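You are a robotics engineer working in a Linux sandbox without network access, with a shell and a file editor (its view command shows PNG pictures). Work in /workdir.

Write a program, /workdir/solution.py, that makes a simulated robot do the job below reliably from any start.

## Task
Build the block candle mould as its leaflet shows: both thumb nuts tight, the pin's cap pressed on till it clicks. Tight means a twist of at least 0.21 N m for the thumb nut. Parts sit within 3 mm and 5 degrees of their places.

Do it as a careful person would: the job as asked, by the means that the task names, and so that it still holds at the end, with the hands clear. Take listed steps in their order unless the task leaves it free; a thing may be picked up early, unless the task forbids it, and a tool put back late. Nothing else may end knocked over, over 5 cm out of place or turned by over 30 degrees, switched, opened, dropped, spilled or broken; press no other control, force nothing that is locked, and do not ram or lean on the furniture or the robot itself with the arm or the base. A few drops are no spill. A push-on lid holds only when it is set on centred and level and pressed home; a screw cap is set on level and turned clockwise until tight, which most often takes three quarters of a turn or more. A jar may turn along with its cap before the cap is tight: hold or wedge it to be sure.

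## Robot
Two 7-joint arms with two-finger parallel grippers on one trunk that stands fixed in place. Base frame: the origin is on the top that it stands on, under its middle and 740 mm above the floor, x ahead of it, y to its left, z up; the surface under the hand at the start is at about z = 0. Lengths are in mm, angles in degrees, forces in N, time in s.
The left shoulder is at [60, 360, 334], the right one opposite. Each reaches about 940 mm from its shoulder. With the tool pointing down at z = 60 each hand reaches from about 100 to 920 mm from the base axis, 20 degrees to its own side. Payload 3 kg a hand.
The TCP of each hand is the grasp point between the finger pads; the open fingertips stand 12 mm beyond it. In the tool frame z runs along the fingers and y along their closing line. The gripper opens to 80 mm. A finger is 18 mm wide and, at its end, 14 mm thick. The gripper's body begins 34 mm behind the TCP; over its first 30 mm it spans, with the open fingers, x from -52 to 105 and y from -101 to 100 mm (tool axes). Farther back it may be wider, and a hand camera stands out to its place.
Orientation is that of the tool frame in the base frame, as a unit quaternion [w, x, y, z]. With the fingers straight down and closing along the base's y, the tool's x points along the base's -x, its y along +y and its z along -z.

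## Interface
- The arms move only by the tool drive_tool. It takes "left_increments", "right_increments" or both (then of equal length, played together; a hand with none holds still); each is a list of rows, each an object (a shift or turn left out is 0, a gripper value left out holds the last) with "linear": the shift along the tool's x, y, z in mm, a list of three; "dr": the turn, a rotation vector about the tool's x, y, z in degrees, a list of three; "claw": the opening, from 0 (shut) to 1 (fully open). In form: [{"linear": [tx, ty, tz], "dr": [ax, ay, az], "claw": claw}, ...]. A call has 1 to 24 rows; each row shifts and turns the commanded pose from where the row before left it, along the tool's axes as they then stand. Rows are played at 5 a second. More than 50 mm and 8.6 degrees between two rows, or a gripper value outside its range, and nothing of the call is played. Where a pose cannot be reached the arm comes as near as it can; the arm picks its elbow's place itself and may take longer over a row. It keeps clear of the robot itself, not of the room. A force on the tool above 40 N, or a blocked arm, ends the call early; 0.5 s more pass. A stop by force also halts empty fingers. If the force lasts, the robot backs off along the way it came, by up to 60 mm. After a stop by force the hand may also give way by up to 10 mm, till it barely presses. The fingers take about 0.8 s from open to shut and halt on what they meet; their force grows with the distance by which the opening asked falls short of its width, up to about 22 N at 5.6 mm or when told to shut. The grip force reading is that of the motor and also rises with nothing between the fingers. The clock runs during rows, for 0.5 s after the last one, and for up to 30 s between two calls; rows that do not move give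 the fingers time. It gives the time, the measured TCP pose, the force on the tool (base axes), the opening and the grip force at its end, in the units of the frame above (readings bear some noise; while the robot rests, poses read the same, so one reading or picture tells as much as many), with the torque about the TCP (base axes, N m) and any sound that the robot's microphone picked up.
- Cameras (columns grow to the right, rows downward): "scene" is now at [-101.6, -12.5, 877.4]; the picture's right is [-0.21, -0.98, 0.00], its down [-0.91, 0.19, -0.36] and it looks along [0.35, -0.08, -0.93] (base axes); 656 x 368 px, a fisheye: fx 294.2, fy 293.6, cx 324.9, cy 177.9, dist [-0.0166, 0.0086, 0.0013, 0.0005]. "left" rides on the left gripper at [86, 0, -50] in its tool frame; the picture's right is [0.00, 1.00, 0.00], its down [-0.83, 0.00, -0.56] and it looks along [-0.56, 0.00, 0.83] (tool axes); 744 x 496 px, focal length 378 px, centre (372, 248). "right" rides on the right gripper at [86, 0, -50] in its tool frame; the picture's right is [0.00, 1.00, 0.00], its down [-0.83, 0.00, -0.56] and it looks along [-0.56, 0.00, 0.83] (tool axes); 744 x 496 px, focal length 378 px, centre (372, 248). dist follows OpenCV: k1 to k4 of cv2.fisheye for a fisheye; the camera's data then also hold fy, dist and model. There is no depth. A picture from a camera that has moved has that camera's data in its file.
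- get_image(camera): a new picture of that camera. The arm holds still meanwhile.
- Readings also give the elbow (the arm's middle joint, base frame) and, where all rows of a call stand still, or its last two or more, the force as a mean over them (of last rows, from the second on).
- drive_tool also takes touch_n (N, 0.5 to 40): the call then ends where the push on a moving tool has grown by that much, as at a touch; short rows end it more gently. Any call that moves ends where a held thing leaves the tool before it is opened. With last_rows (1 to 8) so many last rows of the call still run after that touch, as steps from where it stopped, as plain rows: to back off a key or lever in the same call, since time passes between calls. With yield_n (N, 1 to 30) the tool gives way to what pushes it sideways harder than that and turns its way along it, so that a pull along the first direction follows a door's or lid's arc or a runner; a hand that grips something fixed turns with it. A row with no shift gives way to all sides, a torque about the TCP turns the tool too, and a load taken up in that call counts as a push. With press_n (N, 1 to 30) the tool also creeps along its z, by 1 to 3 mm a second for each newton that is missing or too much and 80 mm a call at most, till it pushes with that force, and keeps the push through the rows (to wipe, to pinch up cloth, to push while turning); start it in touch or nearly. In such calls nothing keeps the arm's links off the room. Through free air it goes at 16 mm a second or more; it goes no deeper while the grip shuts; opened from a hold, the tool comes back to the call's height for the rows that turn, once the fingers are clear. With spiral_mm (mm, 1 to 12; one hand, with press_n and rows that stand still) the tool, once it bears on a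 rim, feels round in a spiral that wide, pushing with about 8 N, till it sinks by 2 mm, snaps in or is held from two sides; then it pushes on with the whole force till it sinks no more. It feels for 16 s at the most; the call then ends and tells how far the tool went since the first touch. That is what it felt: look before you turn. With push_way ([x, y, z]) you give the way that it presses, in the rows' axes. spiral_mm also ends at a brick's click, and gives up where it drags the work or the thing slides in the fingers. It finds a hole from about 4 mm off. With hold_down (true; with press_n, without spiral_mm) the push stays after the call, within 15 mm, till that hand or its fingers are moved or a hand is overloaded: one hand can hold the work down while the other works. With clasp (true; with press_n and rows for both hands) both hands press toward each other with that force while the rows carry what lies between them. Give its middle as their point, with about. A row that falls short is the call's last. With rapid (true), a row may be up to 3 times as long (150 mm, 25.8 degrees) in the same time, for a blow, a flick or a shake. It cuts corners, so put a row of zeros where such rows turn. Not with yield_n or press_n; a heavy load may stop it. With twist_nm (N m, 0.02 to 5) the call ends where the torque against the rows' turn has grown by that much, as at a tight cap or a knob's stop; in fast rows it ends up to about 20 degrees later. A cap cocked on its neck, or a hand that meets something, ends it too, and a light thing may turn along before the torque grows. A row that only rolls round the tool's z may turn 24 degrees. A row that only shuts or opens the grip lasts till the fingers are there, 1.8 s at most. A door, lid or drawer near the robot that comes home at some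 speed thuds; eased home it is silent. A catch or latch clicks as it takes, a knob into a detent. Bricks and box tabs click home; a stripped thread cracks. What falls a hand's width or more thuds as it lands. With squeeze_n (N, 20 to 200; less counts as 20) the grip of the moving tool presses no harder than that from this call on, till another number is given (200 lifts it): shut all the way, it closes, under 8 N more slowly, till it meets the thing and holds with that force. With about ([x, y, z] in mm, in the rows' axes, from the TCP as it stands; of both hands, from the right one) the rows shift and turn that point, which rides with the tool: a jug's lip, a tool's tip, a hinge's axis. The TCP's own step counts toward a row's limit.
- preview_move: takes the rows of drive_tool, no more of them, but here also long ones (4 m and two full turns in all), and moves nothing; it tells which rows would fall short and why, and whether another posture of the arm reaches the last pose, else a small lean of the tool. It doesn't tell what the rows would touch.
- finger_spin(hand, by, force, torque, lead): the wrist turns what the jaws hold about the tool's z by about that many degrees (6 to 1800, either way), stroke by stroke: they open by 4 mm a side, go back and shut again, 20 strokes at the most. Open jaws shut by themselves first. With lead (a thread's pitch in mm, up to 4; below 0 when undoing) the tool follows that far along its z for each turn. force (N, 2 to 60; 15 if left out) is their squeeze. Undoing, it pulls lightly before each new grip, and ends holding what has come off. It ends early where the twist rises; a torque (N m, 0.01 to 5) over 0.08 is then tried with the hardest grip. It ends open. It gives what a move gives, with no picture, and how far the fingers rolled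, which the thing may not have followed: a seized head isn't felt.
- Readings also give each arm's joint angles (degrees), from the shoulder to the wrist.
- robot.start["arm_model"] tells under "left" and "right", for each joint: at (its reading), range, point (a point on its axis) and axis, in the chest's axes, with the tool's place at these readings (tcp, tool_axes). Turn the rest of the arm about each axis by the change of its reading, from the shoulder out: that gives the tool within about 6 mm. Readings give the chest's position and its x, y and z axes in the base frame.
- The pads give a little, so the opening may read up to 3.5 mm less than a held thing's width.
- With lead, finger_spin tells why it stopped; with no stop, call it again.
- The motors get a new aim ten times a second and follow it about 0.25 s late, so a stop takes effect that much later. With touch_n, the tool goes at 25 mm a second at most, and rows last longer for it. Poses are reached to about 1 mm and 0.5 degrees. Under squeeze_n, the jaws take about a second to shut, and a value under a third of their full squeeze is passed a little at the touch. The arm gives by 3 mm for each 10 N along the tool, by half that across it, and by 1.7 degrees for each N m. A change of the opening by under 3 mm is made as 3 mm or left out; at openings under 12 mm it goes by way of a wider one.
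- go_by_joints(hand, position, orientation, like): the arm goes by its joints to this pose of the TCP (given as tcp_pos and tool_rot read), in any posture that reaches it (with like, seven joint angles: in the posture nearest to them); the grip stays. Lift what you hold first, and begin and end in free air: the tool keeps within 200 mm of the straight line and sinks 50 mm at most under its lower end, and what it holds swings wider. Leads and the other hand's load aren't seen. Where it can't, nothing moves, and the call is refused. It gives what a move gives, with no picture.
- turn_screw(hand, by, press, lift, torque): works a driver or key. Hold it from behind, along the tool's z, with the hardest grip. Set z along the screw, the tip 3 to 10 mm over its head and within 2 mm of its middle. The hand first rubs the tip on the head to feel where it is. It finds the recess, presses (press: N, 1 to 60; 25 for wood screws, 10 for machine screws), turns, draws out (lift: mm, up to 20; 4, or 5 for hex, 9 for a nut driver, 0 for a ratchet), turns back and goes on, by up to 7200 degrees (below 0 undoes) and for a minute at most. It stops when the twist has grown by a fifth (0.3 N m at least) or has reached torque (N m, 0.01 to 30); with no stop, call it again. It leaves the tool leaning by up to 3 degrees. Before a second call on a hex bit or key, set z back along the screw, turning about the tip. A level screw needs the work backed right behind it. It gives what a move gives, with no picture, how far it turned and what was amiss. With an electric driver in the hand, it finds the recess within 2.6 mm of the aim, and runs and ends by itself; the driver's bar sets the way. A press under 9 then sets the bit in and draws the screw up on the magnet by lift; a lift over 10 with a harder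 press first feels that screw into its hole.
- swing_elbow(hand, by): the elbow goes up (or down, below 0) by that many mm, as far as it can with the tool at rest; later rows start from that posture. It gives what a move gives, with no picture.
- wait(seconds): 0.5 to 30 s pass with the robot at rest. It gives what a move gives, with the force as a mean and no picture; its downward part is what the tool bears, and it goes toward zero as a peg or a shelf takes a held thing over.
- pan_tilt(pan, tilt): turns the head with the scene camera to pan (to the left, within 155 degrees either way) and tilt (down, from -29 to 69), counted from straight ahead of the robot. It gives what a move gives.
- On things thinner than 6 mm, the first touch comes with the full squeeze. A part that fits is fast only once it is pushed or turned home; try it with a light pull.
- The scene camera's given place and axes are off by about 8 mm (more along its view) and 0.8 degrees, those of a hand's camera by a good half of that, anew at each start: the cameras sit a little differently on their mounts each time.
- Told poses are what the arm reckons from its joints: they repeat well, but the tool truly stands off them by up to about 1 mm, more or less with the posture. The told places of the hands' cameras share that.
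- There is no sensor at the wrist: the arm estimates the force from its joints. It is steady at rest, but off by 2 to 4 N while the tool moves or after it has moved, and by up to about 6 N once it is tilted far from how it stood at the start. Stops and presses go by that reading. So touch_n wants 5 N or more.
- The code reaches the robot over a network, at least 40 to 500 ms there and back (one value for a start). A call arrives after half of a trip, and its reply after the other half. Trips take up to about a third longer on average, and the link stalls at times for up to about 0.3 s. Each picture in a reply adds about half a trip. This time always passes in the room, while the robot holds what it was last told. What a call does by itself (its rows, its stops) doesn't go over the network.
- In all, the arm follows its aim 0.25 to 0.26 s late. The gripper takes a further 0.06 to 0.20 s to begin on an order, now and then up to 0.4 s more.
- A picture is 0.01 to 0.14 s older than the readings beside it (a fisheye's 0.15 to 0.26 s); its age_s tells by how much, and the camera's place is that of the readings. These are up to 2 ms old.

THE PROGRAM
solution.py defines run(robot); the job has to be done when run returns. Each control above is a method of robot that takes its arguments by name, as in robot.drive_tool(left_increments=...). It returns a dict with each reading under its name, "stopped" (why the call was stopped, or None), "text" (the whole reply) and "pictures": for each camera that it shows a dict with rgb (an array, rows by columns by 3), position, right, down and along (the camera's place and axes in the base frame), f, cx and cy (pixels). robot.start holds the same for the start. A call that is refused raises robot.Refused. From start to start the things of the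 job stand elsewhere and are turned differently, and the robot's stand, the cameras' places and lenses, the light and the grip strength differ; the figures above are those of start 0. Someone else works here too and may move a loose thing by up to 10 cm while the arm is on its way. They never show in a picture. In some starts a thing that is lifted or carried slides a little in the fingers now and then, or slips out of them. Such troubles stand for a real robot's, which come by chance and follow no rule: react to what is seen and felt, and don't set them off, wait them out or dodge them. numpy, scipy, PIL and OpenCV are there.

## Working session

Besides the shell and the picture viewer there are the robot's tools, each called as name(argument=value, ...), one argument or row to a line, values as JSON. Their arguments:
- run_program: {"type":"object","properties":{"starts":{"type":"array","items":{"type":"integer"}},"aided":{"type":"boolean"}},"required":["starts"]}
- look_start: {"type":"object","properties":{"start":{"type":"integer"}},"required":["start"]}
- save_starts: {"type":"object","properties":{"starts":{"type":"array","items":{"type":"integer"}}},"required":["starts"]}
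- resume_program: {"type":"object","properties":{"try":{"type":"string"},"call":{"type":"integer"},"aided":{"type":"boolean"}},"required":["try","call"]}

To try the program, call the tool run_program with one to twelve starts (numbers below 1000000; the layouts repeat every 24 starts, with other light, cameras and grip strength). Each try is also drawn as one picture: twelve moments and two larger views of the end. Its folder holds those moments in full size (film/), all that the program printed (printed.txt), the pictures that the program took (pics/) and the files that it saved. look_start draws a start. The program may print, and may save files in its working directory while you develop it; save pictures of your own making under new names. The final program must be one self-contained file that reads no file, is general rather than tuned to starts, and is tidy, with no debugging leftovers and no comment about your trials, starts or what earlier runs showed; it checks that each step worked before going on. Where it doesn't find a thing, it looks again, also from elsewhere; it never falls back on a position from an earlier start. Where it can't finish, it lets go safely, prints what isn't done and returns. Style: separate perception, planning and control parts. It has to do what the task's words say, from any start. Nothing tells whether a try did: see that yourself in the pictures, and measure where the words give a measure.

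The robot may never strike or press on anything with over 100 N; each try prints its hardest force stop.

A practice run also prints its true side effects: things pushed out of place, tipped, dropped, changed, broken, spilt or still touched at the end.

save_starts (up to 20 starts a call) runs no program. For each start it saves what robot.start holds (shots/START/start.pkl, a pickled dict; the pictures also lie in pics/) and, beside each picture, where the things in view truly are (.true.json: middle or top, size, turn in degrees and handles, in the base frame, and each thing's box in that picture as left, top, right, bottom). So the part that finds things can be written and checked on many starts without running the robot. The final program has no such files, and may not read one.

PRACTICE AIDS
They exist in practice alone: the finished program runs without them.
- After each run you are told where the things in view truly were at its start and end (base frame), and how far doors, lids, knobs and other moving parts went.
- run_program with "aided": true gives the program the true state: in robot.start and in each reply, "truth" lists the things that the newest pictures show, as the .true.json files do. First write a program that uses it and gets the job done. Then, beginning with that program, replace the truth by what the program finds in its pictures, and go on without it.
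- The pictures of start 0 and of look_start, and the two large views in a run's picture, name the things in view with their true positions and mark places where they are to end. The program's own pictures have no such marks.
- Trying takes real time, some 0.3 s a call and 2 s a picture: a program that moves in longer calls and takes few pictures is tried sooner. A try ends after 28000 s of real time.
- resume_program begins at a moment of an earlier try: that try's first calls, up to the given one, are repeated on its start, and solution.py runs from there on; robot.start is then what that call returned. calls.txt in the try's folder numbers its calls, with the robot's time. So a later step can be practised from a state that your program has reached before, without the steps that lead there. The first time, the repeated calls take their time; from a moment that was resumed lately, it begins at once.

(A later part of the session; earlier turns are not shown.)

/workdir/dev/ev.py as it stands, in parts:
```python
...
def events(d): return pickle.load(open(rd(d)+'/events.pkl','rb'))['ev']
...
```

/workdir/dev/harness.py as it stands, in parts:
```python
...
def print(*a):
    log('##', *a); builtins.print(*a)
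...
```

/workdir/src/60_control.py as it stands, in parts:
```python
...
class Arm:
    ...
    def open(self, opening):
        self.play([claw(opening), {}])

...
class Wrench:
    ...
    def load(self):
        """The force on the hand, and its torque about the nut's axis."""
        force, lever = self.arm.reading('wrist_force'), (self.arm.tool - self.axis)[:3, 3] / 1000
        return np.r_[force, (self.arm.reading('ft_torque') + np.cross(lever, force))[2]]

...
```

```bash
cd /workdir; python3 - <<'E'
import pickle
d=pickle.load(open('runs/031_start2/events.pkl','rb'))
for n,t in d['truth']:
    if 'nut' in t.get('name','') or 'cap' in t.get('name',''): print(n,{k:v for k,v in t.items() if k not in('box','boxes')})
E
grep -n "finger_spin\|finge" runs/02[3-9]_start2/log.txt | cut -c1-420 | head -30
```

```text
473 {'name': 'thumb nut', 'centre': [156.0, -146.0, 7.0], 'size': [28.0, 28.0, 14.0], 'yaw': -146.0, 'tilt': 0, 'foot_top_z': [0.0, 14.0]}
473 {'name': 'thumb nut', 'centre': [387.0, -190.0, 138.0], 'size': [28.0, 28.0, 14.0], 'yaw': 92.0, 'tilt': 0, 'foot_top_z': [131.0, 145.0]}
473 {'name': 'pin cap', 'centre': [231.0, -212.0, 8.0], 'size': [18.0, 18.0, 15.0], 'yaw': -80.0, 'tilt': 0, 'foot_top_z': [0.0, 15.0]}
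474 {'name': 'thumb nut', 'centre': [156.0, -146.0, 7.0], 'size': [28.0, 28.0, 14.0], 'yaw': -146.0, 'tilt': 0, 'foot_top_z': [0.0, 14.0]}
474 {'name': 'thumb nut', 'centre': [387.0, -190.0, 138.0], 'size': [28.0, 28.0, 14.0], 'yaw': 92.0, 'tilt': 0, 'foot_top_z': [131.0, 145.0]}
474 {'name': 'pin cap', 'centre': [231.0, -212.0, 8.0], 'size': [18.0, 18.0, 15.0], 'yaw': -80.0, 'tilt': 0, 'foot_top_z': [0.0, 15.0]}
475 {'name': 'thumb nut', 'centre': [156.0, -146.0, 7.0], 'size': [28.0, 28.0, 14.0], 'yaw': -146.0, 'tilt': 0, 'foot_top_z': [0.0, 14.0]}
475 {'name': 'thumb nut', 'centre': [387.0, -190.0, 138.0], 'size': [28.0, 28.0, 14.0], 'yaw': 92.0, 'tilt': 0, 'foot_top_z': [131.0, 145.0]}
475 {'name': 'pin cap', 'centre': [231.0, -212.0, 8.0], 'size': [18.0, 18.0, 15.0], 'yaw': -80.0, 'tilt': 0, 'foot_top_z': [0.0, 15.0]}
476 {'name': 'thumb nut', 'centre': [156.0, -146.0, 7.0], 'size': [28.0, 28.0, 14.0], 'yaw': -146.0, 'tilt': 0, 'foot_top_z': [0.0, 14.0]}
476 {'name': 'thumb nut', 'centre': [387.0, -190.0, 138.0], 'size': [28.0, 28.0, 14.0], 'yaw': 92.0, 'tilt': 0, 'foot_top_z': [131.0, 145.0]}
476 {'name': 'pin cap', 'centre': [231.0, -212.0, 8.0], 'size': [18.0, 18.0, 15.0], 'yaw': -80.0, 'tilt': 0, 'foot_top_z': [0.0, 15.0]}
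477 {'name': 'thumb nut', 'centre': [156.0, -146.0, 7.0], 'size': [28.0, 28.0, 14.0], 'yaw': -146.0, 'tilt': 0, 'foot_top_z': [0.0, 14.0]}
477 {'name': 'thumb nut', 'centre': [387.0, -190.0, 138.0], 'size': [28.0, 28.0, 14.0], 'yaw': 92.0, 'tilt': 0, 'foot_top_z': [131.0, 145.0]}
477 {'name': 'pin cap', 'centre': [231.0, -212.0, 8.0], 'size': [18.0, 18.0, 15.0], 'yaw': -80.0, 'tilt': 0, 'foot_top_z': [0.0, 15.0]}
478 {'name': 'thumb nut', 'centre': [156.0, -146.0, 7.0], 'size': [28.0, 28.0, 14.0], 'yaw': -146.0, 'tilt': 0, 'foot_top_z': [0.0, 14.0]}
478 {'name': 'thumb nut', 'centre': [387.0, -190.0, 138.0], 'size': [28.0, 28.0, 14.0], 'yaw': 92.0, 'tilt': 0, 'foot_top_z': [131.0, 145.0]}
478 {'name': 'pin cap', 'centre': [231.0, -212.0, 8.0], 'size': [18.0, 18.0, 15.0], 'yaw': -80.0, 'tilt': 0, 'foot_top_z': [0.0, 15.0]}
479 {'name': 'thumb nut', 'centre': [156.0, -146.0, 7.0], 'size': [28.0, 28.0, 14.0], 'yaw': -146.0, 'tilt': 0, 'foot_top_z': [0.0, 14.0]}
479 {'name': 'thumb nut', 'centre': [387.0, -190.0, 138.0], 'size': [28.0, 28.0, 14.0], 'yaw': 92.0, 'tilt': 0, 'foot_top_z': [131.0, 145.0]}
479 {'name': 'pin cap', 'centre': [231.0, -212.0, 8.0], 'size': [18.0, 18.0, 15.0], 'yaw': -80.0, 'tilt': 0, 'foot_top_z': [0.0, 15.0]}
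480 {'name': 'thumb nut', 'centre': [156.0, -146.0, 7.0], 'size': [28.0, 28.0, 14.0], 'yaw': -146.0, 'tilt': 0, 'foot_top_z': [0.0, 14.0]}
480 {'name': 'thumb nut', 'centre': [387.0, -190.0, 138.0], 'size': [28.0, 28.0, 14.0], 'yaw': 92.0, 'tilt': 0, 'foot_top_z': [131.0, 145.0]}
480 {'name': 'pin cap', 'centre': [231.0, -212.0, 8.0], 'size': [18.0, 18.0, 15.0], 'yaw': -80.0, 'tilt': 0, 'foot_top_z': [0.0, 15.0]}
481 {'name': 'thumb nut', 'centre': [156.0, -146.0, 7.0], 'size': [28.0, 28.0, 14.0], 'yaw': -146.0, 'tilt': 0, 'foot_top_z': [0.0, 14.0]}
481 {'name': 'thumb nut', 'centre': [387.0, -190.0, 138.0], 'size': [28.0, 28.0, 14.0], 'yaw': 92.0, 'tilt': 0, 'foot_top_z': [131.0, 145.0]}
481 {'name': 'pin cap', 'centre': [231.0, -212.0, 8.0], 'size': [18.0, 18.0, 15.0], 'yaw': -80.0, 'tilt': 0, 'foot_top_z': [0.0, 15.0]}
482 {'name': 'thumb nut', 'centre': [156.0, -146.0, 7.0], 'size': [28.0, 28.0, 14.0], 'yaw': -146.0, 'tilt': 0, 'foot_top_z': [0.0, 14.0]}
482 {'name': 'thumb nut', 'centre': [387.0, -190.0, 138.0], 'size': [28.0, 28.0, 14.0], 'yaw': 92.0, 'tilt': 0, 'foot_top_z': [131.0, 145.0]}
482 {'name': 'pin cap', 'centre': [231.0, -212.0, 8.0], 'size': [18.0, 18.0, 15.0], 'yaw': -80.0, 'tilt': 0, 'foot_top_z': [0.0, 15.0]}
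483 {'name': 'thumb nut', 'centre': [156.0, -146.0, 7.0], 'size': [28.0, 28.0, 14.0], 'yaw': -146.0, 'tilt': 0, 'foot_top_z': [0.0, 14.0]}
483 {'name': 'thumb nut', 'centre': [387.0, -190.0, 138.0], 'size': [28.0, 28.0, 14.0], 'yaw': 32.0, 'tilt': 0, 'foot_top_z': [131.0, 145.0]}
483 {'name': 'pin cap', 'centre': [231.0, -212.0, 8.0], 'size': [18.0, 18.0, 15.0], 'yaw': -80.0, 'tilt': 0, 'foot_top_z': [0.0, 15.0]}
484 {'name': 'thumb nut', 'centre': [156.0, -146.0, 7.0], 'size': [28.0, 28.0, 14.0], 'yaw': -146.0, 'tilt': 0, 'foot_top_z': [0.0, 14.0]}
484 {'name': 'thumb nut', 'centre': [387.0, -190.0, 138.0], 'size': [28.0, 28.0, 14.0], 'yaw': 32.0, 'tilt': 0, 'foot_top_z': [131.0, 145.0]}
484 {'name': 'pin cap', 'centre': [231.0, -212.0, 8.0], 'size': [18.0, 18.0, 15.0], 'yaw': -80.0, 'tilt': 0, 'foot_top_z': [0.0, 15.0]}
485 {'name': 'thumb nut', 'centre': [156.0, -146.0, 7.0], 'size': [28.0, 28.0, 14.0], 'yaw': -146.0, 'tilt': 0, 'foot_top_z': [0.0, 14.0]}
485 {'name': 'thumb nut', 'centre': [387.0, -190.0, 138.0], 'size': [28.0, 28.0, 14.0], 'yaw': -13.0, 'tilt': 0, 'foot_top_z': [131.0, 145.0]}
485 {'name': 'pin cap', 'centre': [231.0, -212.0, 8.0], 'size': [18.0, 18.0, 15.0], 'yaw': -80.0, 'tilt': 0, 'foot_top_z': [0.0, 15.0]}
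486 {'name': 'thumb nut', 'centre': [156.0, -146.0, 7.0], 'size': [28.0, 28.0, 14.0], 'yaw': -146.0, 'tilt': 0, 'foot_top_z': [0.0, 14.0]}
486 {'name': 'thumb nut', 'centre': [387.0, -190.0, 138.0], 'size': [28.0, 28.0, 14.0], 'yaw': -13.0, 'tilt': 0, 'foot_top_z': [131.0, 145.0]}
486 {'name': 'pin cap', 'centre': [231.0, -212.0, 8.0], 'size': [18.0, 18.0, 15.0], 'yaw': -80.0, 'tilt': 0, 'foot_top_z': [0.0, 15.0]}
487 {'name': 'thumb nut', 'centre': [156.0, -146.0, 7.0], 'size': [28.0, 28.0, 14.0], 'yaw': -146.0, 'tilt': 0, 'foot_top_z': [0.0, 14.0]}
487 {'name': 'thumb nut', 'centre': [387.0, -190.0, 138.0], 'size': [28.0, 28.0, 14.0], 'yaw': -73.0, 'tilt': 0, 'foot_top_z': [131.0, 145.0]}
487 {'name': 'pin cap', 'centre': [231.0, -212.0, 8.0], 'size': [18.0, 18.0, 15.0], 'yaw': -80.0, 'tilt': 0, 'foot_top_z': [0.0, 15.0]}
488 {'name': 'thumb nut', 'centre': [156.0, -146.0, 7.0], 'size': [28.0, 28.0, 14.0], 'yaw': -146.0, 'tilt': 0, 'foot_top_z': [0.0, 14.0]}
488 {'name': 'thumb nut', 'centre': [387.0, -190.0, 138.0], 'size': [28.0, 28.0, 14.0], 'yaw': -73.0, 'tilt': 0, 'foot_top_z': [131.0, 145.0]}
488 {'name': 'pin cap', 'centre': [231.0, -212.0, 8.0], 'size': [18.0, 18.0, 15.0], 'yaw': -80.0, 'tilt': 0, 'foot_top_z': [0.0, 15.0]}
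489 {'name': 'thumb nut', 'centre': [156.0, -146.0, 7.0], 'size': [28.0, 28.0, 14.0], 'yaw': -146.0, 'tilt': 0, 'foot_top_z': [0.0, 14.0]}
489 {'name': 'thumb nut', 'centre': [387.0, -190.0, 137.0], 'size': [28.0, 28.0, 14.0], 'yaw': -133.0, 'tilt': 0, 'foot_top_z': [130.0, 144.0]}
489 {'name': 'pin cap', 'centre': [231.0, -212.0, 8.0], 'size': [18.0, 18.0, 15.0], 'yaw': -80.0, 'tilt': 0, 'foot_top_z': [0.0, 15.0]}
490 {'name': 'thumb nut', 'centre': [156.0, -146.0, 7.0], 'size': [28.0, 28.0, 14.0], 'yaw': -146.0, 'tilt': 0, 'foot_top_z': [0.0, 14.0]}
490 {'name': 'thumb nut', 'centre': [387.0, -190.0, 137.0], 'size': [28.0, 28.0, 14.0], 'yaw': -133.0, 'tilt': 0, 'foot_top_z': [130.0, 144.0]}
490 {'name': 'pin cap', 'centre': [231.0, -212.0, 8.0], 'size': [18.0, 18.0, 15.0], 'yaw': -80.0, 'tilt': 0, 'foot_top_z': [0.0, 15.0]}
491 {'name': 'thumb nut', 'centre': [156.0, -146.0, 7.0], 'size': [28.0, 28.0, 14.0], 'yaw': -146.0, 'tilt': 0, 'foot_top_z': [0.0, 14.0]}
491 {'name': 'thumb nut', 'centre': [387.0, -190.0, 137.0], 'size': [28.0, 28.0, 14.0], 'yaw': 166.0, 'tilt': 0, 'foot_top_z': [130.0, 144.0]}
491 {'name': 'pin cap', 'centre': [231.0, -212.0, 8.0], 'size': [18.0, 18.0, 15.0], 'yaw': -80.0, 'tilt': 0, 'foot_top_z': [0.0, 15.0]}
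492 {'name': 'thumb nut', 'centre': [156.0, -146.0, 7.0], 'size': [28.0, 28.0, 14.0], 'yaw': -146.0, 'tilt': 0, 'foot_top_z': [0.0, 14.0]}
492 {'name': 'thumb nut', 'centre': [387.0, -190.0, 137.0], 'size': [28.0, 28.0, 14.0], 'yaw': 166.0, 'tilt': 0, 'foot_top_z': [130.0, 144.0]}
492 {'name': 'pin cap', 'centre': [231.0, -212.0, 8.0], 'size': [18.0, 18.0, 15.0], 'yaw': -80.0, 'tilt': 0, 'foot_top_z': [0.0, 15.0]}
493 {'name': 'thumb nut', 'centre': [156.0, -146.0, 7.0], 'size': [28.0, 28.0, 14.0], 'yaw': -146.0, 'tilt': 0, 'foot_top_z': [0.0, 14.0]}
493 {'name': 'thumb nut', 'centre': [387.0, -190.0, 137.0], 'size': [28.0, 28.0, 14.0], 'yaw': 122.0, 'tilt': 0, 'foot_top_z': [130.0, 144.0]}
493 {'name': 'pin cap', 'centre': [231.0, -212.0, 8.0], 'size': [18.0, 18.0, 15.0], 'yaw': -80.0, 'tilt': 0, 'foot_top_z': [0.0, 15.0]}
494 {'name': 'thumb nut', 'centre': [156.0, -146.0, 7.0], 'size': [28.0, 28.0, 14.0], 'yaw': -146.0, 'tilt': 0, 'foot_top_z': [0.0, 14.0]}
494 {'name': 'thumb nut', 'centre': [387.0, -190.0, 137.0], 'size': [28.0, 28.0, 14.0], 'yaw': 122.0, 'tilt': 0, 'foot_top_z': [130.0, 144.0]}
494 {'name': 'pin cap', 'centre': [231.0, -212.0, 8.0], 'size': [18.0, 18.0, 15.0], 'yaw': -80.0, 'tilt': 0, 'foot_top_z': [0.0, 15.0]}
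495 {'name': 'thumb nut', 'centre': [156.0, -146.0, 7.0], 'size': [28.0, 28.0, 14.0], 'yaw': -146.0, 'tilt': 0, 'foot_top_z': [0.0, 14.0]}
495 {'name': 'thumb nut', 'centre': [387.0, -190.0, 137.0], 'size': [28.0, 28.0, 14.0], 'yaw': 77.0, 'tilt': 0, 'foot_top_z': [130.0, 144.0]}
495 {'name': 'pin cap', 'centre': [231.0, -212.0, 8.0], 'size': [18.0, 18.0, 15.0], 'yaw': -80.0, 'tilt': 0, 'foot_top_z': [0.0, 15.0]}
496 {'name': 'thumb nut', 'centre': [156.0, -146.0, 7.0], 'size': [28.0, 28.0, 14.0], 'yaw': -146.0, 'tilt': 0, 'foot_top_z': [0.0, 14.0]}
496 {'name': 'thumb nut', 'centre': [387.0, -190.0, 137.0], 'size': [28.0, 28.0, 14.0], 'yaw': 77.0, 'tilt': 0, 'foot_top_z': [130.0, 144.0]}
496 {'name': 'pin cap', 'centre': [231.0, -212.0, 8.0], 'size': [18.0, 18.0, 15.0], 'yaw': -80.0, 'tilt': 0, 'foot_top_z': [0.0, 15.0]}
497 {'name': 'thumb nut', 'centre': [156.0, -146.0, 7.0], 'size': [28.0, 28.0, 14.0], 'yaw': -146.0, 'tilt': 0, 'foot_top_z': [0.0, 14.0]}
497 {'name': 'thumb nut', 'centre': [387.0, -190.0, 137.0], 'size': [28.0, 28.0, 14.0], 'yaw': 32.0, 'tilt': 0, 'foot_top_z': [130.0, 144.0]}
497 {'name': 'pin cap', 'centre': [231.0, -212.0, 8.0], 'size': [18.0, 18.0, 15.0], 'yaw': -80.0, 'tilt': 0, 'foot_top_z': [0.0, 15.0]}
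498 {'name': 'thumb nut', 'centre': [156.0, -146.0, 7.0], 'size': [28.0, 28.0, 14.0], 'yaw': -146.0, 'tilt': 0, 'foot_top_z': [0.0, 14.0]}
498 {'name': 'thumb nut', 'centre': [387.0, -190.0, 137.0], 'size': [28.0, 28.0, 14.0], 'yaw': 32.0, 'tilt': 0, 'foot_top_z': [130.0, 144.0]}
498 {'name': 'pin cap', 'centre': [231.0, -212.0, 8.0], 'size': [18.0, 18.0, 15.0], 'yaw': -80.0, 'tilt': 0, 'foot_top_z': [0.0, 15.0]}
499 {'name': 'thumb nut', 'centre': [156.0, -146.0, 7.0], 'size': [28.0, 28.0, 14.0], 'yaw': -146.0, 'tilt': 0, 'foot_top_z': [0.0, 14.0]}
499 {'name': 'thumb nut', 'centre': [387.0, -190.0, 137.0], 'size': [28.0, 28.0, 14.0], 'yaw': -13.0, 'tilt': 0, 'foot_top_z': [130.0, 144.0]}
499 {'name': 'pin cap', 'centre': [231.0, -212.0, 8.0], 'size': [18.0, 18.0, 15.0], 'yaw': -80.0, 'tilt': 0, 'foot_top_z': [0.0, 15.0]}
500 {'name': 'thumb nut', 'centre': [156.0, -146.0, 7.0], 'size': [28.0, 28.0, 14.0], 'yaw': -146.0, 'tilt': 0, 'foot_top_z': [0.0, 14.0]}
500 {'name': 'thumb nut', 'centre': [387.0, -190.0, 137.0], 'size': [28.0, 28.0, 14.0], 'yaw': -13.0, 'tilt': 0, 'foot_top_z': [130.0, 144.0]}
500 {'name': 'pin cap', 'centre': [231.0, -212.0, 8.0], 'size': [18.0, 18.0, 15.0], 'yaw': -80.0, 'tilt': 0, 'foot_top_z': [0.0, 15.0]}
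501 {'name': 'thumb nut', 'centre': [156.0, -146.0, 7.0], 'size': [28.0, 28.0, 14.0], 'yaw': -146.0, 'tilt': 0, 'foot_top_z': [0.0, 14.0]}
501 {'name': 'thumb nut', 'centre': [387.0, -190.0, 137.0], 'size': [28.0, 28.0, 14.0], 'yaw': -58.0, 'tilt': 0, 'foot_top_z': [130.0, 144.0]}
501 {'name': 'pin cap', 'centre': [231.0, -212.0, 8.0], 'size': [18.0, 18.0, 15.0], 'yaw': -80.0, 'tilt': 0, 'foot_top_z': [0.0, 15.0]}
502 {'name': 'thumb nut', 'centre': [156.0, -146.0, 7.0], 'size': [28.0, 28.0, 14.0], 'yaw': -146.0, 'tilt': 0, 'foot_top_z': [0.0, 14.0]}
502 {'name': 'thumb nut', 'centre': [387.0, -190.0, 137.0], 'size': [28.0, 28.0, 14.0], 'yaw': -58.0, 'tilt': 0, 'foot_top_z': [130.0, 144.0]}
502 {'name': 'pin cap', 'centre': [231.0, -212.0, 8.0], 'size': [18.0, 18.0, 15.0], 'yaw': -80.0, 'tilt': 0, 'foot_top_z': [0.0, 15.0]}
503 {'name': 'thumb nut', 'centre': [156.0, -146.0, 7.0], 'size': [28.0, 28.0, 14.0], 'yaw': -146.0, 'tilt': 0, 'foot_top_z': [0.0, 14.0]}
503 {'name': 'thumb nut', 'centre': [387.0, -190.0, 137.0], 'size': [28.0, 28.0, 14.0], 'yaw': -104.0, 'tilt': 0, 'foot_top_z': [129.0, 144.0]}
503 {'name': 'pin cap', 'centre': [231.0, -212.0, 8.0], 'size': [18.0, 18.0, 15.0], 'yaw': -80.0, 'tilt': 0, 'foot_top_z': [0.0, 15.0]}
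504 {'name': 'thumb nut', 'centre': [156.0, -146.0, 7.0], 'size': [28.0, 28.0, 14.0], 'yaw': -146.0, 'tilt': 0, 'foot_top_z': [0.0, 14.0]}
504 {'name': 'thumb nut', 'centre': [387.0, -190.0, 137.0], 'size': [28.0, 28.0, 14.0], 'yaw': -104.0, 'tilt': 0, 'foot_top_z': [130.0, 144.0]}
504 {'name': 'pin cap', 'centre': [231.0, -212.0, 8.0], 'size': [18.0, 18.0, 15.0], 'yaw': -80.0, 'tilt': 0, 'foot_top_z': [0.0, 15.0]}
505 {'name': 'thumb nut', 'centre': [156.0, -146.0, 7.0], 'size': [28.0, 28.0, 14.0], 'yaw': -146.0, 'tilt': 0, 'foot_top_z': [0.0, 14.0]}
505 {'name': 'thumb nut', 'centre': [388.0, -190.0, 137.0], 'size': [28.0, 28.0, 14.0], 'yaw': -148.0, 'tilt': 0, 'foot_top_z': [129.0, 144.0]}
505 {'name': 'pin cap', 'centre': [231.0, -212.0, 8.0], 'size': [18.0, 18.0, 15.0], 'yaw': -80.0, 'tilt': 0, 'foot_top_z': [0.0, 15.0]}
506 {'name': 'thumb nut', 'centre': [156.0, -146.0, 7.0], 'size': [28.0, 28.0, 14.0], 'yaw': -146.0, 'tilt': 0, 'foot_top_z': [0.0, 14.0]}
506 {'name': 'thumb nut', 'centre': [387.0, -190.0, 136.0], 'size': [28.0, 28.0, 14.0], 'yaw': -148.0, 'tilt': 0, 'foot_top_z': [129.0, 143.0]}
506 {'name': 'pin cap', 'centre': [231.0, -212.0, 8.0], 'size': [18.0, 18.0, 15.0], 'yaw': -80.0, 'tilt': 0, 'foot_top_z': [0.0, 15.0]}
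507 {'name': 'thumb nut', 'centre': [156.0, -146.0, 7.0], 'size': [28.0, 28.0, 14.0], 'yaw': -146.0, 'tilt': 0, 'foot_top_z': [0.0, 14.0]}
507 {'name': 'thumb nut', 'centre': [388.0, -190.0, 136.0], 'size': [28.0, 28.0, 14.0], 'yaw': 166.0, 'tilt': 0, 'foot_top_z': [129.0, 143.0]}
507 {'name': 'pin cap', 'centre': [231.0, -212.0, 8.0], 'size': [18.0, 18.0, 15.0], 'yaw': -80.0, 'tilt': 0, 'foot_top_z': [0.0, 15.0]}
508 {'name': 'thumb nut', 'centre': [156.0, -146.0, 7.0], 'size': [28.0, 28.0, 14.0], 'yaw': -146.0, 'tilt': 0, 'foot_top_z': [0.0, 14.0]}
508 {'name': 'thumb nut', 'centre': [388.0, -190.0, 136.0], 'size': [28.0, 28.0, 14.0], 'yaw': 166.0, 'tilt': 0, 'foot_top_z': [129.0, 143.0]}
508 {'name': 'pin cap', 'centre': [231.0, -212.0, 8.0], 'size': [18.0, 18.0, 15.0], 'yaw': -80.0, 'tilt': 0, 'foot_top_z': [0.0, 15.0]}
< truncated lines 109-1955 >
...32.0], 'size': [28.0, 28.0, 14.0], 'yaw': 169.0, 'tilt': 0, 'foot_top_z': [125.0, 139.0]}
1189 {'name': 'thumb nut', 'centre': [383.0, -193.0, 132.0], 'size': [28.0, 28.0, 14.0], 'yaw': 60.0, 'tilt': 0, 'foot_top_z': [125.0, 139.0]}
1189 {'name': 'pin cap', 'centre': [383.0, -113.0, 156.0], 'size': [18.0, 18.0, 15.0], 'yaw': 97.0, 'tilt': 6, 'foot_top_z': [147.0, 165.0]}
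1190 {'name': 'thumb nut', 'centre': [388.0, -37.0, 132.0], 'size': [28.0, 28.0, 14.0], 'yaw': 169.0, 'tilt': 0, 'foot_top_z': [125.0, 139.0]}
1190 {'name': 'thumb nut', 'centre': [383.0, -193.0, 132.0], 'size': [28.0, 28.0, 14.0], 'yaw': 60.0, 'tilt': 0, 'foot_top_z': [125.0, 139.0]}
1190 {'name': 'pin cap', 'centre': [382.0, -114.0, 156.0], 'size': [18.0, 18.0, 15.0], 'yaw': 97.0, 'tilt': 5, 'foot_top_z': [148.0, 165.0]}
1191 {'name': 'thumb nut', 'centre': [388.0, -37.0, 132.0], 'size': [28.0, 28.0, 14.0], 'yaw': 169.0, 'tilt': 0, 'foot_top_z': [125.0, 139.0]}
1191 {'name': 'thumb nut', 'centre': [383.0, -193.0, 132.0], 'size': [28.0, 28.0, 14.0], 'yaw': 60.0, 'tilt': 0, 'foot_top_z': [125.0, 139.0]}
1191 {'name': 'pin cap', 'centre': [382.0, -113.0, 156.0], 'size': [18.0, 18.0, 15.0], 'yaw': 97.0, 'tilt': 5, 'foot_top_z': [147.0, 165.0]}
1192 {'name': 'thumb nut', 'centre': [388.0, -37.0, 132.0], 'size': [28.0, 28.0, 14.0], 'yaw': 169.0, 'tilt': 0, 'foot_top_z': [125.0, 139.0]}
1192 {'name': 'thumb nut', 'centre': [383.0, -193.0, 132.0], 'size': [28.0, 28.0, 14.0], 'yaw': 60.0, 'tilt': 0, 'foot_top_z': [125.0, 139.0]}
1192 {'name': 'pin cap', 'centre': [382.0, -113.0, 151.0], 'size': [18.0, 18.0, 15.0], 'yaw': 97.0, 'tilt': 5, 'foot_top_z': [143.0, 160.0]}
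1193 {'name': 'thumb nut', 'centre': [388.0, -37.0, 132.0], 'size': [28.0, 28.0, 14.0], 'yaw': 169.0, 'tilt': 0, 'foot_top_z': [125.0, 139.0]}
1193 {'name': 'thumb nut', 'centre': [383.0, -193.0, 132.0], 'size': [28.0, 28.0, 14.0], 'yaw': 60.0, 'tilt': 0, 'foot_top_z': [125.0, 139.0]}
1193 {'name': 'pin cap', 'centre': [382.0, -113.0, 151.0], 'size': [18.0, 18.0, 15.0], 'yaw': 97.0, 'tilt': 5, 'foot_top_z': [142.0, 160.0]}
1194 {'name': 'thumb nut', 'centre': [388.0, -37.0, 132.0], 'size': [28.0, 28.0, 14.0], 'yaw': 169.0, 'tilt': 0, 'foot_top_z': [125.0, 139.0]}
1194 {'name': 'thumb nut', 'centre': [383.0, -193.0, 132.0], 'size': [28.0, 28.0, 14.0], 'yaw': 60.0, 'tilt': 0, 'foot_top_z': [125.0, 139.0]}
1194 {'name': 'pin cap', 'centre': [383.0, -114.0, 151.0], 'size': [18.0, 18.0, 15.0], 'yaw': 97.0, 'tilt': 6, 'foot_top_z': [142.0, 160.0]}
1195 {'name': 'thumb nut', 'centre': [388.0, -37.0, 132.0], 'size': [28.0, 28.0, 14.0], 'yaw': 169.0, 'tilt': 0, 'foot_top_z': [125.0, 139.0]}
1195 {'name': 'thumb nut', 'centre': [383.0, -193.0, 132.0], 'size': [28.0, 28.0, 14.0], 'yaw': 60.0, 'tilt': 0, 'foot_top_z': [125.0, 139.0]}
1195 {'name': 'pin cap', 'centre': [382.0, -113.0, 151.0], 'size': [18.0, 18.0, 15.0], 'yaw': 97.0, 'tilt': 6, 'foot_top_z': [142.0, 159.0]}
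1196 {'name': 'thumb nut', 'centre': [388.0, -37.0, 132.0], 'size': [28.0, 28.0, 14.0], 'yaw': 169.0, 'tilt': 0, 'foot_top_z': [125.0, 139.0]}
1196 {'name': 'thumb nut', 'centre': [383.0, -193.0, 132.0], 'size': [28.0, 28.0, 14.0], 'yaw': 60.0, 'tilt': 0, 'foot_top_z': [125.0, 139.0]}
1196 {'name': 'pin cap', 'centre': [383.0, -114.0, 151.0], 'size': [18.0, 18.0, 15.0], 'yaw': 97.0, 'tilt': 6, 'foot_top_z': [142.0, 159.0]}
1197 {'name': 'thumb nut', 'centre': [388.0, -37.0, 132.0], 'size': [28.0, 28.0, 14.0], 'yaw': 169.0, 'tilt': 0, 'foot_top_z': [125.0, 139.0]}
1197 {'name': 'thumb nut', 'centre': [383.0, -193.0, 132.0], 'size': [28.0, 28.0, 14.0], 'yaw': 60.0, 'tilt': 0, 'foot_top_z': [125.0, 139.0]}
1197 {'name': 'pin cap', 'centre': [382.0, -114.0, 151.0], 'size': [18.0, 18.0, 15.0], 'yaw': 97.0, 'tilt': 6, 'foot_top_z': [142.0, 159.0]}
1198 {'name': 'thumb nut', 'centre': [388.0, -37.0, 132.0], 'size': [28.0, 28.0, 14.0], 'yaw': 169.0, 'tilt': 0, 'foot_top_z': [125.0, 139.0]}
1198 {'name': 'thumb nut', 'centre': [383.0, -193.0, 132.0], 'size': [28.0, 28.0, 14.0], 'yaw': 60.0, 'tilt': 0, 'foot_top_z': [125.0, 139.0]}
1198 {'name': 'pin cap', 'centre': [382.0, -114.0, 151.0], 'size': [18.0, 18.0, 15.0], 'yaw': 97.0, 'tilt': 6, 'foot_top_z': [142.0, 159.0]}
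1199 {'name': 'thumb nut', 'centre': [388.0, -37.0, 132.0], 'size': [28.0, 28.0, 14.0], 'yaw': 169.0, 'tilt': 0, 'foot_top_z': [125.0, 139.0]}
1199 {'name': 'thumb nut', 'centre': [383.0, -193.0, 132.0], 'size': [28.0, 28.0, 14.0], 'yaw': 60.0, 'tilt': 0, 'foot_top_z': [125.0, 139.0]}
1199 {'name': 'pin cap', 'centre': [383.0, -114.0, 150.0], 'size': [18.0, 18.0, 15.0], 'yaw': 97.0, 'tilt': 6, 'foot_top_z': [142.0, 159.0]}
1200 {'name': 'thumb nut', 'centre': [388.0, -37.0, 132.0], 'size': [28.0, 28.0, 14.0], 'yaw': 169.0, 'tilt': 0, 'foot_top_z': [125.0, 139.0]}
1200 {'name': 'thumb nut', 'centre': [383.0, -193.0, 132.0], 'size': [28.0, 28.0, 14.0], 'yaw': 60.0, 'tilt': 0, 'foot_top_z': [125.0, 139.0]}
1200 {'name': 'pin cap', 'centre': [383.0, -114.0, 150.0], 'size': [18.0, 18.0, 15.0], 'yaw': 97.0, 'tilt': 6, 'foot_top_z': [142.0, 159.0]}
1201 {'name': 'thumb nut', 'centre': [388.0, -37.0, 132.0], 'size': [28.0, 28.0, 14.0], 'yaw': 169.0, 'tilt': 0, 'foot_top_z': [125.0, 139.0]}
1201 {'name': 'thumb nut', 'centre': [383.0, -193.0, 132.0], 'size': [28.0, 28.0, 14.0], 'yaw': 60.0, 'tilt': 0, 'foot_top_z': [125.0, 139.0]}
1201 {'name': 'pin cap', 'centre': [383.0, -115.0, 150.0], 'size': [18.0, 18.0, 15.0], 'yaw': 97.0, 'tilt': 6, 'foot_top_z': [142.0, 159.0]}
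1202 {'name': 'thumb nut', 'centre': [388.0, -37.0, 132.0], 'size': [28.0, 28.0, 14.0], 'yaw': 169.0, 'tilt': 0, 'foot_top_z': [125.0, 139.0]}
1202 {'name': 'thumb nut', 'centre': [383.0, -193.0, 132.0], 'size': [28.0, 28.0, 14.0], 'yaw': 60.0, 'tilt': 0, 'foot_top_z': [125.0, 139.0]}
1202 {'name': 'pin cap', 'centre': [383.0, -115.0, 150.0], 'size': [18.0, 18.0, 15.0], 'yaw': 97.0, 'tilt': 6, 'foot_top_z': [141.0, 159.0]}
1203 {'name': 'thumb nut', 'centre': [388.0, -37.0, 132.0], 'size': [28.0, 28.0, 14.0], 'yaw': 169.0, 'tilt': 0, 'foot_top_z': [125.0, 139.0]}
1203 {'name': 'thumb nut', 'centre': [383.0, -193.0, 132.0], 'size': [28.0, 28.0, 14.0], 'yaw': 60.0, 'tilt': 0, 'foot_top_z': [125.0, 139.0]}
1203 {'name': 'pin cap', 'centre': [384.0, -115.0, 150.0], 'size': [18.0, 18.0, 15.0], 'yaw': 97.0, 'tilt': 6, 'foot_top_z': [141.0, 159.0]}
1204 {'name': 'thumb nut', 'centre': [388.0, -37.0, 132.0], 'size': [28.0, 28.0, 14.0], 'yaw': 169.0, 'tilt': 0, 'foot_top_z': [125.0, 139.0]}
1204 {'name': 'thumb nut', 'centre': [383.0, -193.0, 132.0], 'size': [28.0, 28.0, 14.0], 'yaw': 60.0, 'tilt': 0, 'foot_top_z': [125.0, 139.0]}
1204 {'name': 'pin cap', 'centre': [384.0, -115.0, 150.0], 'size': [18.0, 18.0, 15.0], 'yaw': 97.0, 'tilt': 6, 'foot_top_z': [141.0, 159.0]}
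1205 {'name': 'thumb nut', 'centre': [388.0, -37.0, 132.0], 'size': [28.0, 28.0, 14.0], 'yaw': 169.0, 'tilt': 0, 'foot_top_z': [125.0, 139.0]}
1205 {'name': 'thumb nut', 'centre': [383.0, -193.0, 132.0], 'size': [28.0, 28.0, 14.0], 'yaw': 60.0, 'tilt': 0, 'foot_top_z': [125.0, 139.0]}
1205 {'name': 'pin cap', 'centre': [384.0, -116.0, 150.0], 'size': [18.0, 18.0, 15.0], 'yaw': 97.0, 'tilt': 6, 'foot_top_z': [141.0, 159.0]}
1206 {'name': 'thumb nut', 'centre': [388.0, -37.0, 132.0], 'size': [28.0, 28.0, 14.0], 'yaw': 169.0, 'tilt': 0, 'foot_top_z': [125.0, 139.0]}
1206 {'name': 'thumb nut', 'centre': [383.0, -193.0, 132.0], 'size': [28.0, 28.0, 14.0], 'yaw': 60.0, 'tilt': 0, 'foot_top_z': [125.0, 139.0]}
1206 {'name': 'pin cap', 'centre': [383.0, -115.0, 143.0], 'size': [18.0, 18.0, 15.0], 'yaw': 97.0, 'tilt': 6, 'foot_top_z': [134.0, 151.0]}
1207 {'name': 'thumb nut', 'centre': [388.0, -37.0, 132.0], 'size': [28.0, 28.0, 14.0], 'yaw': 169.0, 'tilt': 0, 'foot_top_z': [125.0, 139.0]}
1207 {'name': 'thumb nut', 'centre': [383.0, -193.0, 132.0], 'size': [28.0, 28.0, 14.0], 'yaw': 60.0, 'tilt': 0, 'foot_top_z': [125.0, 139.0]}
1207 {'name': 'pin cap', 'centre': [383.0, -115.0, 143.0], 'size': [18.0, 18.0, 15.0], 'yaw': 97.0, 'tilt': 6, 'foot_top_z': [134.0, 151.0]}
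1208 {'name': 'thumb nut', 'centre': [388.0, -37.0, 132.0], 'size': [28.0, 28.0, 14.0], 'yaw': 169.0, 'tilt': 0, 'foot_top_z': [125.0, 139.0]}
1208 {'name': 'thumb nut', 'centre': [383.0, -193.0, 132.0], 'size': [28.0, 28.0, 14.0], 'yaw': 60.0, 'tilt': 0, 'foot_top_z': [125.0, 139.0]}
1208 {'name': 'pin cap', 'centre': [386.0, -117.0, 144.0], 'size': [18.0, 18.0, 15.0], 'yaw': 98.0, 'tilt': 0, 'foot_top_z': [136.0, 151.0]}
1209 {'name': 'thumb nut', 'centre': [388.0, -37.0, 132.0], 'size': [28.0, 28.0, 14.0], 'yaw': 169.0, 'tilt': 0, 'foot_top_z': [125.0, 139.0]}
1209 {'name': 'thumb nut', 'centre': [383.0, -193.0, 132.0], 'size': [28.0, 28.0, 14.0], 'yaw': 60.0, 'tilt': 0, 'foot_top_z': [125.0, 139.0]}
1209 {'name': 'pin cap', 'centre': [386.0, -117.0, 144.0], 'size': [18.0, 18.0, 15.0], 'yaw': 98.0, 'tilt': 0, 'foot_top_z': [136.0, 151.0]}
1210 {'name': 'thumb nut', 'centre': [388.0, -37.0, 132.0], 'size': [28.0, 28.0, 14.0], 'yaw': 169.0, 'tilt': 0, 'foot_top_z': [125.0, 139.0]}
1210 {'name': 'thumb nut', 'centre': [383.0, -193.0, 132.0], 'size': [28.0, 28.0, 14.0], 'yaw': 60.0, 'tilt': 0, 'foot_top_z': [125.0, 139.0]}
1210 {'name': 'pin cap', 'centre': [386.0, -117.0, 144.0], 'size': [18.0, 18.0, 15.0], 'yaw': 98.0, 'tilt': 0, 'foot_top_z': [136.0, 151.0]}
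1211 {'name': 'thumb nut', 'centre': [388.0, -37.0, 132.0], 'size': [28.0, 28.0, 14.0], 'yaw': 169.0, 'tilt': 0, 'foot_top_z': [125.0, 139.0]}
1211 {'name': 'thumb nut', 'centre': [383.0, -193.0, 132.0], 'size': [28.0, 28.0, 14.0], 'yaw': 60.0, 'tilt': 0, 'foot_top_z': [125.0, 139.0]}
1211 {'name': 'pin cap', 'centre': [386.0, -117.0, 144.0], 'size': [18.0, 18.0, 15.0], 'yaw': 98.0, 'tilt': 0, 'foot_top_z': [136.0, 151.0]}
1212 {'name': 'thumb nut', 'centre': [388.0, -37.0, 132.0], 'size': [28.0, 28.0, 14.0], 'yaw': 169.0, 'tilt': 0, 'foot_top_z': [125.0, 139.0]}
1212 {'name': 'thumb nut', 'centre': [383.0, -193.0, 132.0], 'size': [28.0, 28.0, 14.0], 'yaw': 60.0, 'tilt': 0, 'foot_top_z': [125.0, 139.0]}
1212 {'name': 'pin cap', 'centre': [386.0, -117.0, 144.0], 'size': [18.0, 18.0, 15.0], 'yaw': 98.0, 'tilt': 0, 'foot_top_z': [136.0, 151.0]}
1213 {'name': 'thumb nut', 'centre': [388.0, -37.0, 132.0], 'size': [28.0, 28.0, 14.0], 'yaw': 169.0, 'tilt': 0, 'foot_top_z': [125.0, 139.0]}
1213 {'name': 'thumb nut', 'centre': [383.0, -193.0, 132.0], 'size': [28.0, 28.0, 14.0], 'yaw': 60.0, 'tilt': 0, 'foot_top_z': [125.0, 139.0]}
1213 {'name': 'pin cap', 'centre': [386.0, -117.0, 144.0], 'size': [18.0, 18.0, 15.0], 'yaw': 98.0, 'tilt': 0, 'foot_top_z': [136.0, 151.0]}
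1214 {'name': 'thumb nut', 'centre': [388.0, -37.0, 132.0], 'size': [28.0, 28.0, 14.0], 'yaw': 169.0, 'tilt': 0, 'foot_top_z': [125.0, 139.0]}
1214 {'name': 'thumb nut', 'centre': [383.0, -193.0, 132.0], 'size': [28.0, 28.0, 14.0], 'yaw': 60.0, 'tilt': 0, 'foot_top_z': [125.0, 139.0]}
1214 {'name': 'pin cap', 'centre': [386.0, -117.0, 144.0], 'size': [18.0, 18.0, 15.0], 'yaw': 98.0, 'tilt': 0, 'foot_top_z': [136.0, 151.0]}
1215 {'name': 'thumb nut', 'centre': [388.0, -37.0, 132.0], 'size': [28.0, 28.0, 14.0], 'yaw': 169.0, 'tilt': 0, 'foot_top_z': [125.0, 139.0]}
1215 {'name': 'thumb nut', 'centre': [383.0, -193.0, 132.0], 'size': [28.0, 28.0, 14.0], 'yaw': 60.0, 'tilt': 0, 'foot_top_z': [125.0, 139.0]}
1215 {'name': 'pin cap', 'centre': [386.0, -117.0, 144.0], 'size': [18.0, 18.0, 15.0], 'yaw': 98.0, 'tilt': 0, 'foot_top_z': [136.0, 151.0]}
runs/023_start2/log.txt:48:458 812s finge r 0 {'by': 360, 'lead': 1.0, 'torque': 0.3} p [ 386.  -190.   145.7] z [-0.01  0.01] F [0.2 1.6 1. ] M [-0.07 -0.11  0.11] w 39.6   fingers rolled: 360.0 | strokes: 4
runs/023_start2/log.txt:56:left_finger_force: 0.0
runs/023_start2/log.txt:65:right_finger_force: 0.1
runs/023_start2/log.txt:71:fingers rolled: 360.0
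runs/023_start2/log.txt:75:460 841s finge r 0 {'by': 360, 'lead': 1.0, 'torque': 0.3} p [ 385.9 -190.2  143.9] z [-0.01  0.02] F [-0.5 -0.3  2.2] M [ 0.15 -0.32  0.01] w 40.6   fingers rolled: 360.0 | strokes: 4
runs/023_start2/log.txt:83:left_finger_force: 0.1
runs/023_start2/log.txt:92:right_finger_force: 0.1
runs/023_start2/log.txt:98:fingers rolled: 360.0
runs/023_start2/log.txt:102:462 870s finge r 0 {'by': 360, 'lead': 1.0, 'torque': 0.3} p [ 385.9 -190.2  142. ] z [-0.03  0.02] F [0.8 0.8 0.6] M [ 0.03  0.01 -0.06] w 39.6   fingers rolled: 360.0 | strokes: 4
runs/023_start2/log.txt:110:left_finger_force: 0.0
runs/023_start2/log.txt:119:right_finger_force: 0.1
runs/023_start2/log.txt:125:fingers rolled: 360.0
runs/023_start2/log.txt:129:464 899s finge r 0 {'by': 360, 'lead': 1.0, 'torque': 0.3} p [ 386.  -190.1  141.2] z [-0.03  0.03] F [-1.   1.9  1.3] M [-0.16 -0.25  0.16] w 39.7   fingers rolled: 360.0 | strokes: 4
runs/023_start2/log.txt:137:left_finger_force: 0.0
runs/023_start2/log.txt:146:right_finger_force: 0.0
runs/023_start2/log.txt:152:fingers rolled: 360.0
runs/024_start2/log.txt:1:458 847s finge r 0 {'by': 1800, 'lead': 1.0, 'torque': 0.3} p [ 385.9 -189.9  144.3] z [0.01 0.01] F [-0.6  0.6  1.7] M [-0.01 -0.19 -0.06] w 39.6   fingers rolled: 1020.0 | strokes: 7
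runs/024_start2/log.txt:9:left_finger_force: 0.1
runs/024_start2/log.txt:18:right_finger_force: 0.1
runs/024_start2/log.txt:24:fingers rolled: 1020.0
runs/024_start2/log.txt:25:strokes: 7 None ['stopped', 'text', 'clock', 'left_tcp_pos', 'left_tool_rot', 'left_wrist_force', 'left_mean force', 'left_ft_torque', 'left_gripper_width', 'left_finger_force', 'left_joint angles', 'left_elbow', 'right_tcp_pos', 'right_tool_rot', 'right_wrist_force', 'right_mean force', 'right_ft_torque', 'right_gripper_width', 'right_finger_force', 'right_joint angles', 'right_elbow', 'ch
runs/024_start2/log.txt:27:460 909s finge r 0 {'by': 1800, 'lead': 1.0, 'torque': 0.3} p [ 385.9 -190.1  139.9] z [0.01 0.01] F [1.5 0.5 1.2] M [-0.07 -0.16 -0.06] w 40.6   fingers rolled: 940.0 | strokes: 6
runs/024_start2/log.txt:35:left_finger_force: 0.1
runs/024_start2/log.txt:44:right_finger_force: 0.1
runs/024_start2/log.txt:50:fingers rolled: 940.0
runs/024_start2/log.txt:51:strokes: 6 None ['stopped', 'text', 'clock', 'left_tcp_pos', 'left_tool_rot', 'left_wrist_force', 'left_mean force', 'left_ft_torque', 'left_gripper_width', 'left_finger_force', 'left_joint angles', 'left_elbow', 'right_tcp_pos', 'right_tool_rot', 'right_wrist_force', 'right_mean force', 'right_ft_torque', 'right_gripper_width', 'right_finger_force', 'right_joint angles', 'right_elbow', 'ch
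runs/024_start2/log.txt:62:left_finger_force: 0.0
runs/024_start2/log.txt:70:right_finger_force: 23.7
runs/025_start2/log.txt:3:470 950s finge r 0 {'by': 360, 'lead': 1.0, 'torque': 0.3} p [ 385.8 -190.1  140.7] z [0.01 0.01] F [-0.3  2.1  2.1] M [-0.23 -0.18 -0.01] w 42.0  the twist at the wrist rose to the torque asked for fingers rolled: 195.0 | strokes: 3 | stopped: the twist at the wrist rose to the torque asked for
runs/025_start2/log.txt:11:left_finger_force: 0.1
```

```bash
cd /workdir; python3 - <<'E'
import pickle
d=pickle.load(open('runs/031_start2/events.pkl','rb'))
last={}
for n,t in d['truth']:
    if t['name']=='thumb nut' and t['centre'][2]>100 and t['foot_top_z'][0]<=125.5:
        k=t['centre'][1]<-100
        if last.get(k)!=t['yaw']:
            print(f"{n}:{'A' if k else 'B'}{t['yaw']:.0f}",end=' '); last[k]=t['yaw']
E
echo; sed -n 128,140p runs/031_start2/log.txt | cut -c1-170; cat runs/026_start2/log.txt | cut -c1-160 | head -40
```

```text
555:A-150 557:A150 559:A90 561:A75 563:A74 573:A73 574:A74 575:A73 576:A74 577:A73 578:A74 579:A73 580:A74 581:A73 582:A74 604:A73 610:A72 618:A71 646:A70 647:A71 648:A70 649:A71 650:A70 678:A69 679:A70 680:A69 681:A70 682:A69 683:A70 684:A69 685:A70 686:A69 708:A68 732:A67 773:A66 789:A65 805:A64 823:A63 839:A62 855:A61 950:A60 1026:A59 1048:B-31 1050:B-91 1051:B-92 1052:B-151 1054:B171 1056:A60 1060:B170 1070:B169 
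557 1072s drive r 19  p [ 385.9 -190.4  140.7] z [-0.  0.] F [-0.3  3.2  4.6] M [-0.37 -0.05 -0.24] w 27.2 [ 19  -8   9 162   3  26 -29]  
558 1073s drive r 2  p [ 385.8 -190.7  139.7] z [-0.  0.] F [0.7 2.7 2.1] M [-0.22 -0.1  -0.12] w 35.2   
  twist 60.0 -0.12 27.2 [-1.   0.5  2.5]
559 1078s drive r 19  p [ 385.9 -190.7  141.1] z [ 0. -0.] F [0.2 1.  1.3] M [-0.06 -0.05  0.1 ] w 27.0 [ 19  -8   9 162   2  26 -28]  
560 1079s drive r 2  p [ 386.9 -191.   141.2] z [ 0. -0.] F [-0.3  1.   1.3] M [-0.12 -0.08  0.06] w 35.0   
  twist 60.0 0.04 27.0 [0.5 0.  0. ]
561 1084s drive r 19  p [ 385.9 -190.3  140.4] z [-0. -0.] F [3.6 0.  1.8] M [-0.18 -0.18 -0.32] w 25.5 [ 19  -8   9 162   3  26 -28]  
562 1086s drive r 2  p [ 385.9 -190.3  140.3] z [-0. -0.] F [0.1 0.9 1.6] M [-0.17 -0.18 -0.15] w 35.5   
  twist 60.0 -0.17 25.5 [ 3.5 -0.9  0.2]
563 1090s drive r 19  p [ 386.  -190.2  140.3] z [-0. -0.] F [-0.2  0.8  2.1] M [-0.11 -0.4  -0.16] w 25.6 [ 19  -8   9 162   3  26 -28]  
564 1092s drive r 2  p [ 386.  -190.2  140.3] z [-0. -0.] F [0.4 0.6 2.1] M [-0.12 -0.19 -0.1 ] w 35.5   
  twist 60.0 -0.06 25.6 [-0.6  0.2  0. ]
565 1097s drive r 19  p [ 385.6 -190.8  140.4] z [0. 0.] F [0.  3.1 3. ] M [-0.34 -0.06 -0.34] w 25.6 [ 19  -8   9 162   3  25 -28]  
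471 965s finge r 0 {'by': 60, 'lead': 1.0, 'torque': 0.21} p [ 385.9 -189.9  140.1] z [0.   0.01] F [0.4 0.1 0.9] M [-0.07  0.08  0.05] w 40.2  the twist at the
0.21 [{'name': 'thumb nut', 'centre': [386.0, -190.0, 132.0], 'size': [28.0, 28.0, 14.0], 'yaw': -167.0, 'tilt': 0, 'foot_top_z': [125.0, 139.0]}] [91.0]
472 972s finge r 0 {'by': 60, 'lead': 1.0, 'torque': 0.3} p [ 386.2 -189.4  139.4] z [0.   0.01] F [0.3 1.1 1.4] M [-0.3  -0.23 -0.15] w 40.4   fingers rolled: 
0.3 [{'name': 'thumb nut', 'centre': [386.0, -190.0, 132.0], 'size': [28.0, 28.0, 14.0], 'yaw': -167.0, 'tilt': 0, 'foot_top_z': [125.0, 139.0]}] [91.0]
473 987s finge r 0 {'by': 60, 'lead': 1.0, 'torque': 0.3} p [ 386.4 -189.1  139.5] z [0.01 0.01] F [0.9 2.1 1.3] M [-0.26 -0.11 -0.06] w 42.3   fingers rolled: 
0.3 [{'name': 'thumb nut', 'centre': [386.0, -190.0, 132.0], 'size': [28.0, 28.0, 14.0], 'yaw': -168.0, 'tilt': 0, 'foot_top_z': [125.0, 139.0]}] [91.0]
474 1001s finge r 0 {'by': 60, 'lead': 1.0, 'torque': 0.4} p [ 385.6 -188.4  139.8] z [0.   0.01] F [0.4 1.6 2.5] M [-0.19 -0.3  -0.05] w 42.2   fingers rolled:
0.4 [{'name': 'thumb nut', 'centre': [386.0, -190.0, 132.0], 'size': [28.0, 28.0, 14.0], 'yaw': -168.0, 'tilt': 0, 'foot_top_z': [125.0, 139.0]}] [91.0]
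475 1015s finge r 0 {'by': 60, 'lead': 1.0, 'torque': 0.5} p [ 385.7 -187.8  139.7] z [-0.    0.01] F [0.3 2.3 2. ] M [-0.28 -0.1  -0.05] w 42.1   fingers rolle
0.5 [{'name': 'thumb nut', 'centre': [386.0, -190.0, 132.0], 'size': [28.0, 28.0, 14.0], 'yaw': -169.0, 'tilt': 0, 'foot_top_z': [125.0, 139.0]}] [91.0]
476 1029s finge r 0 {'by': 60, 'lead': 1.0, 'torque': 0.6} p [ 386.6 -187.7  140.4] z [0.   0.01] F [1.7 0.6 1.6] M [-0.1  -0.16 -0.01] w 42.1   fingers rolled:
0.6 [{'name': 'thumb nut', 'centre': [386.0, -190.0, 132.0], 'size': [28.0, 28.0, 14.0], 'yaw': -169.0, 'tilt': 0, 'foot_top_z': [125.0, 139.0]}] [91.0]
477 1044s finge r 0 {'by': 60, 'lead': 1.0, 'torque': 0.8} p [ 387.  -186.7  140.2] z [0.   0.01] F [-0.1  3.5  2.6] M [-0.4  -0.13 -0.27] w 41.9   fingers roll
0.8 [{'name': 'thumb nut', 'centre': [386.0, -190.0, 132.0], 'size': [28.0, 28.0, 14.0], 'yaw': -170.0, 'tilt': 0, 'foot_top_z': [125.0, 139.0]}] [91.0]
cpu 0.12116736699999997
```

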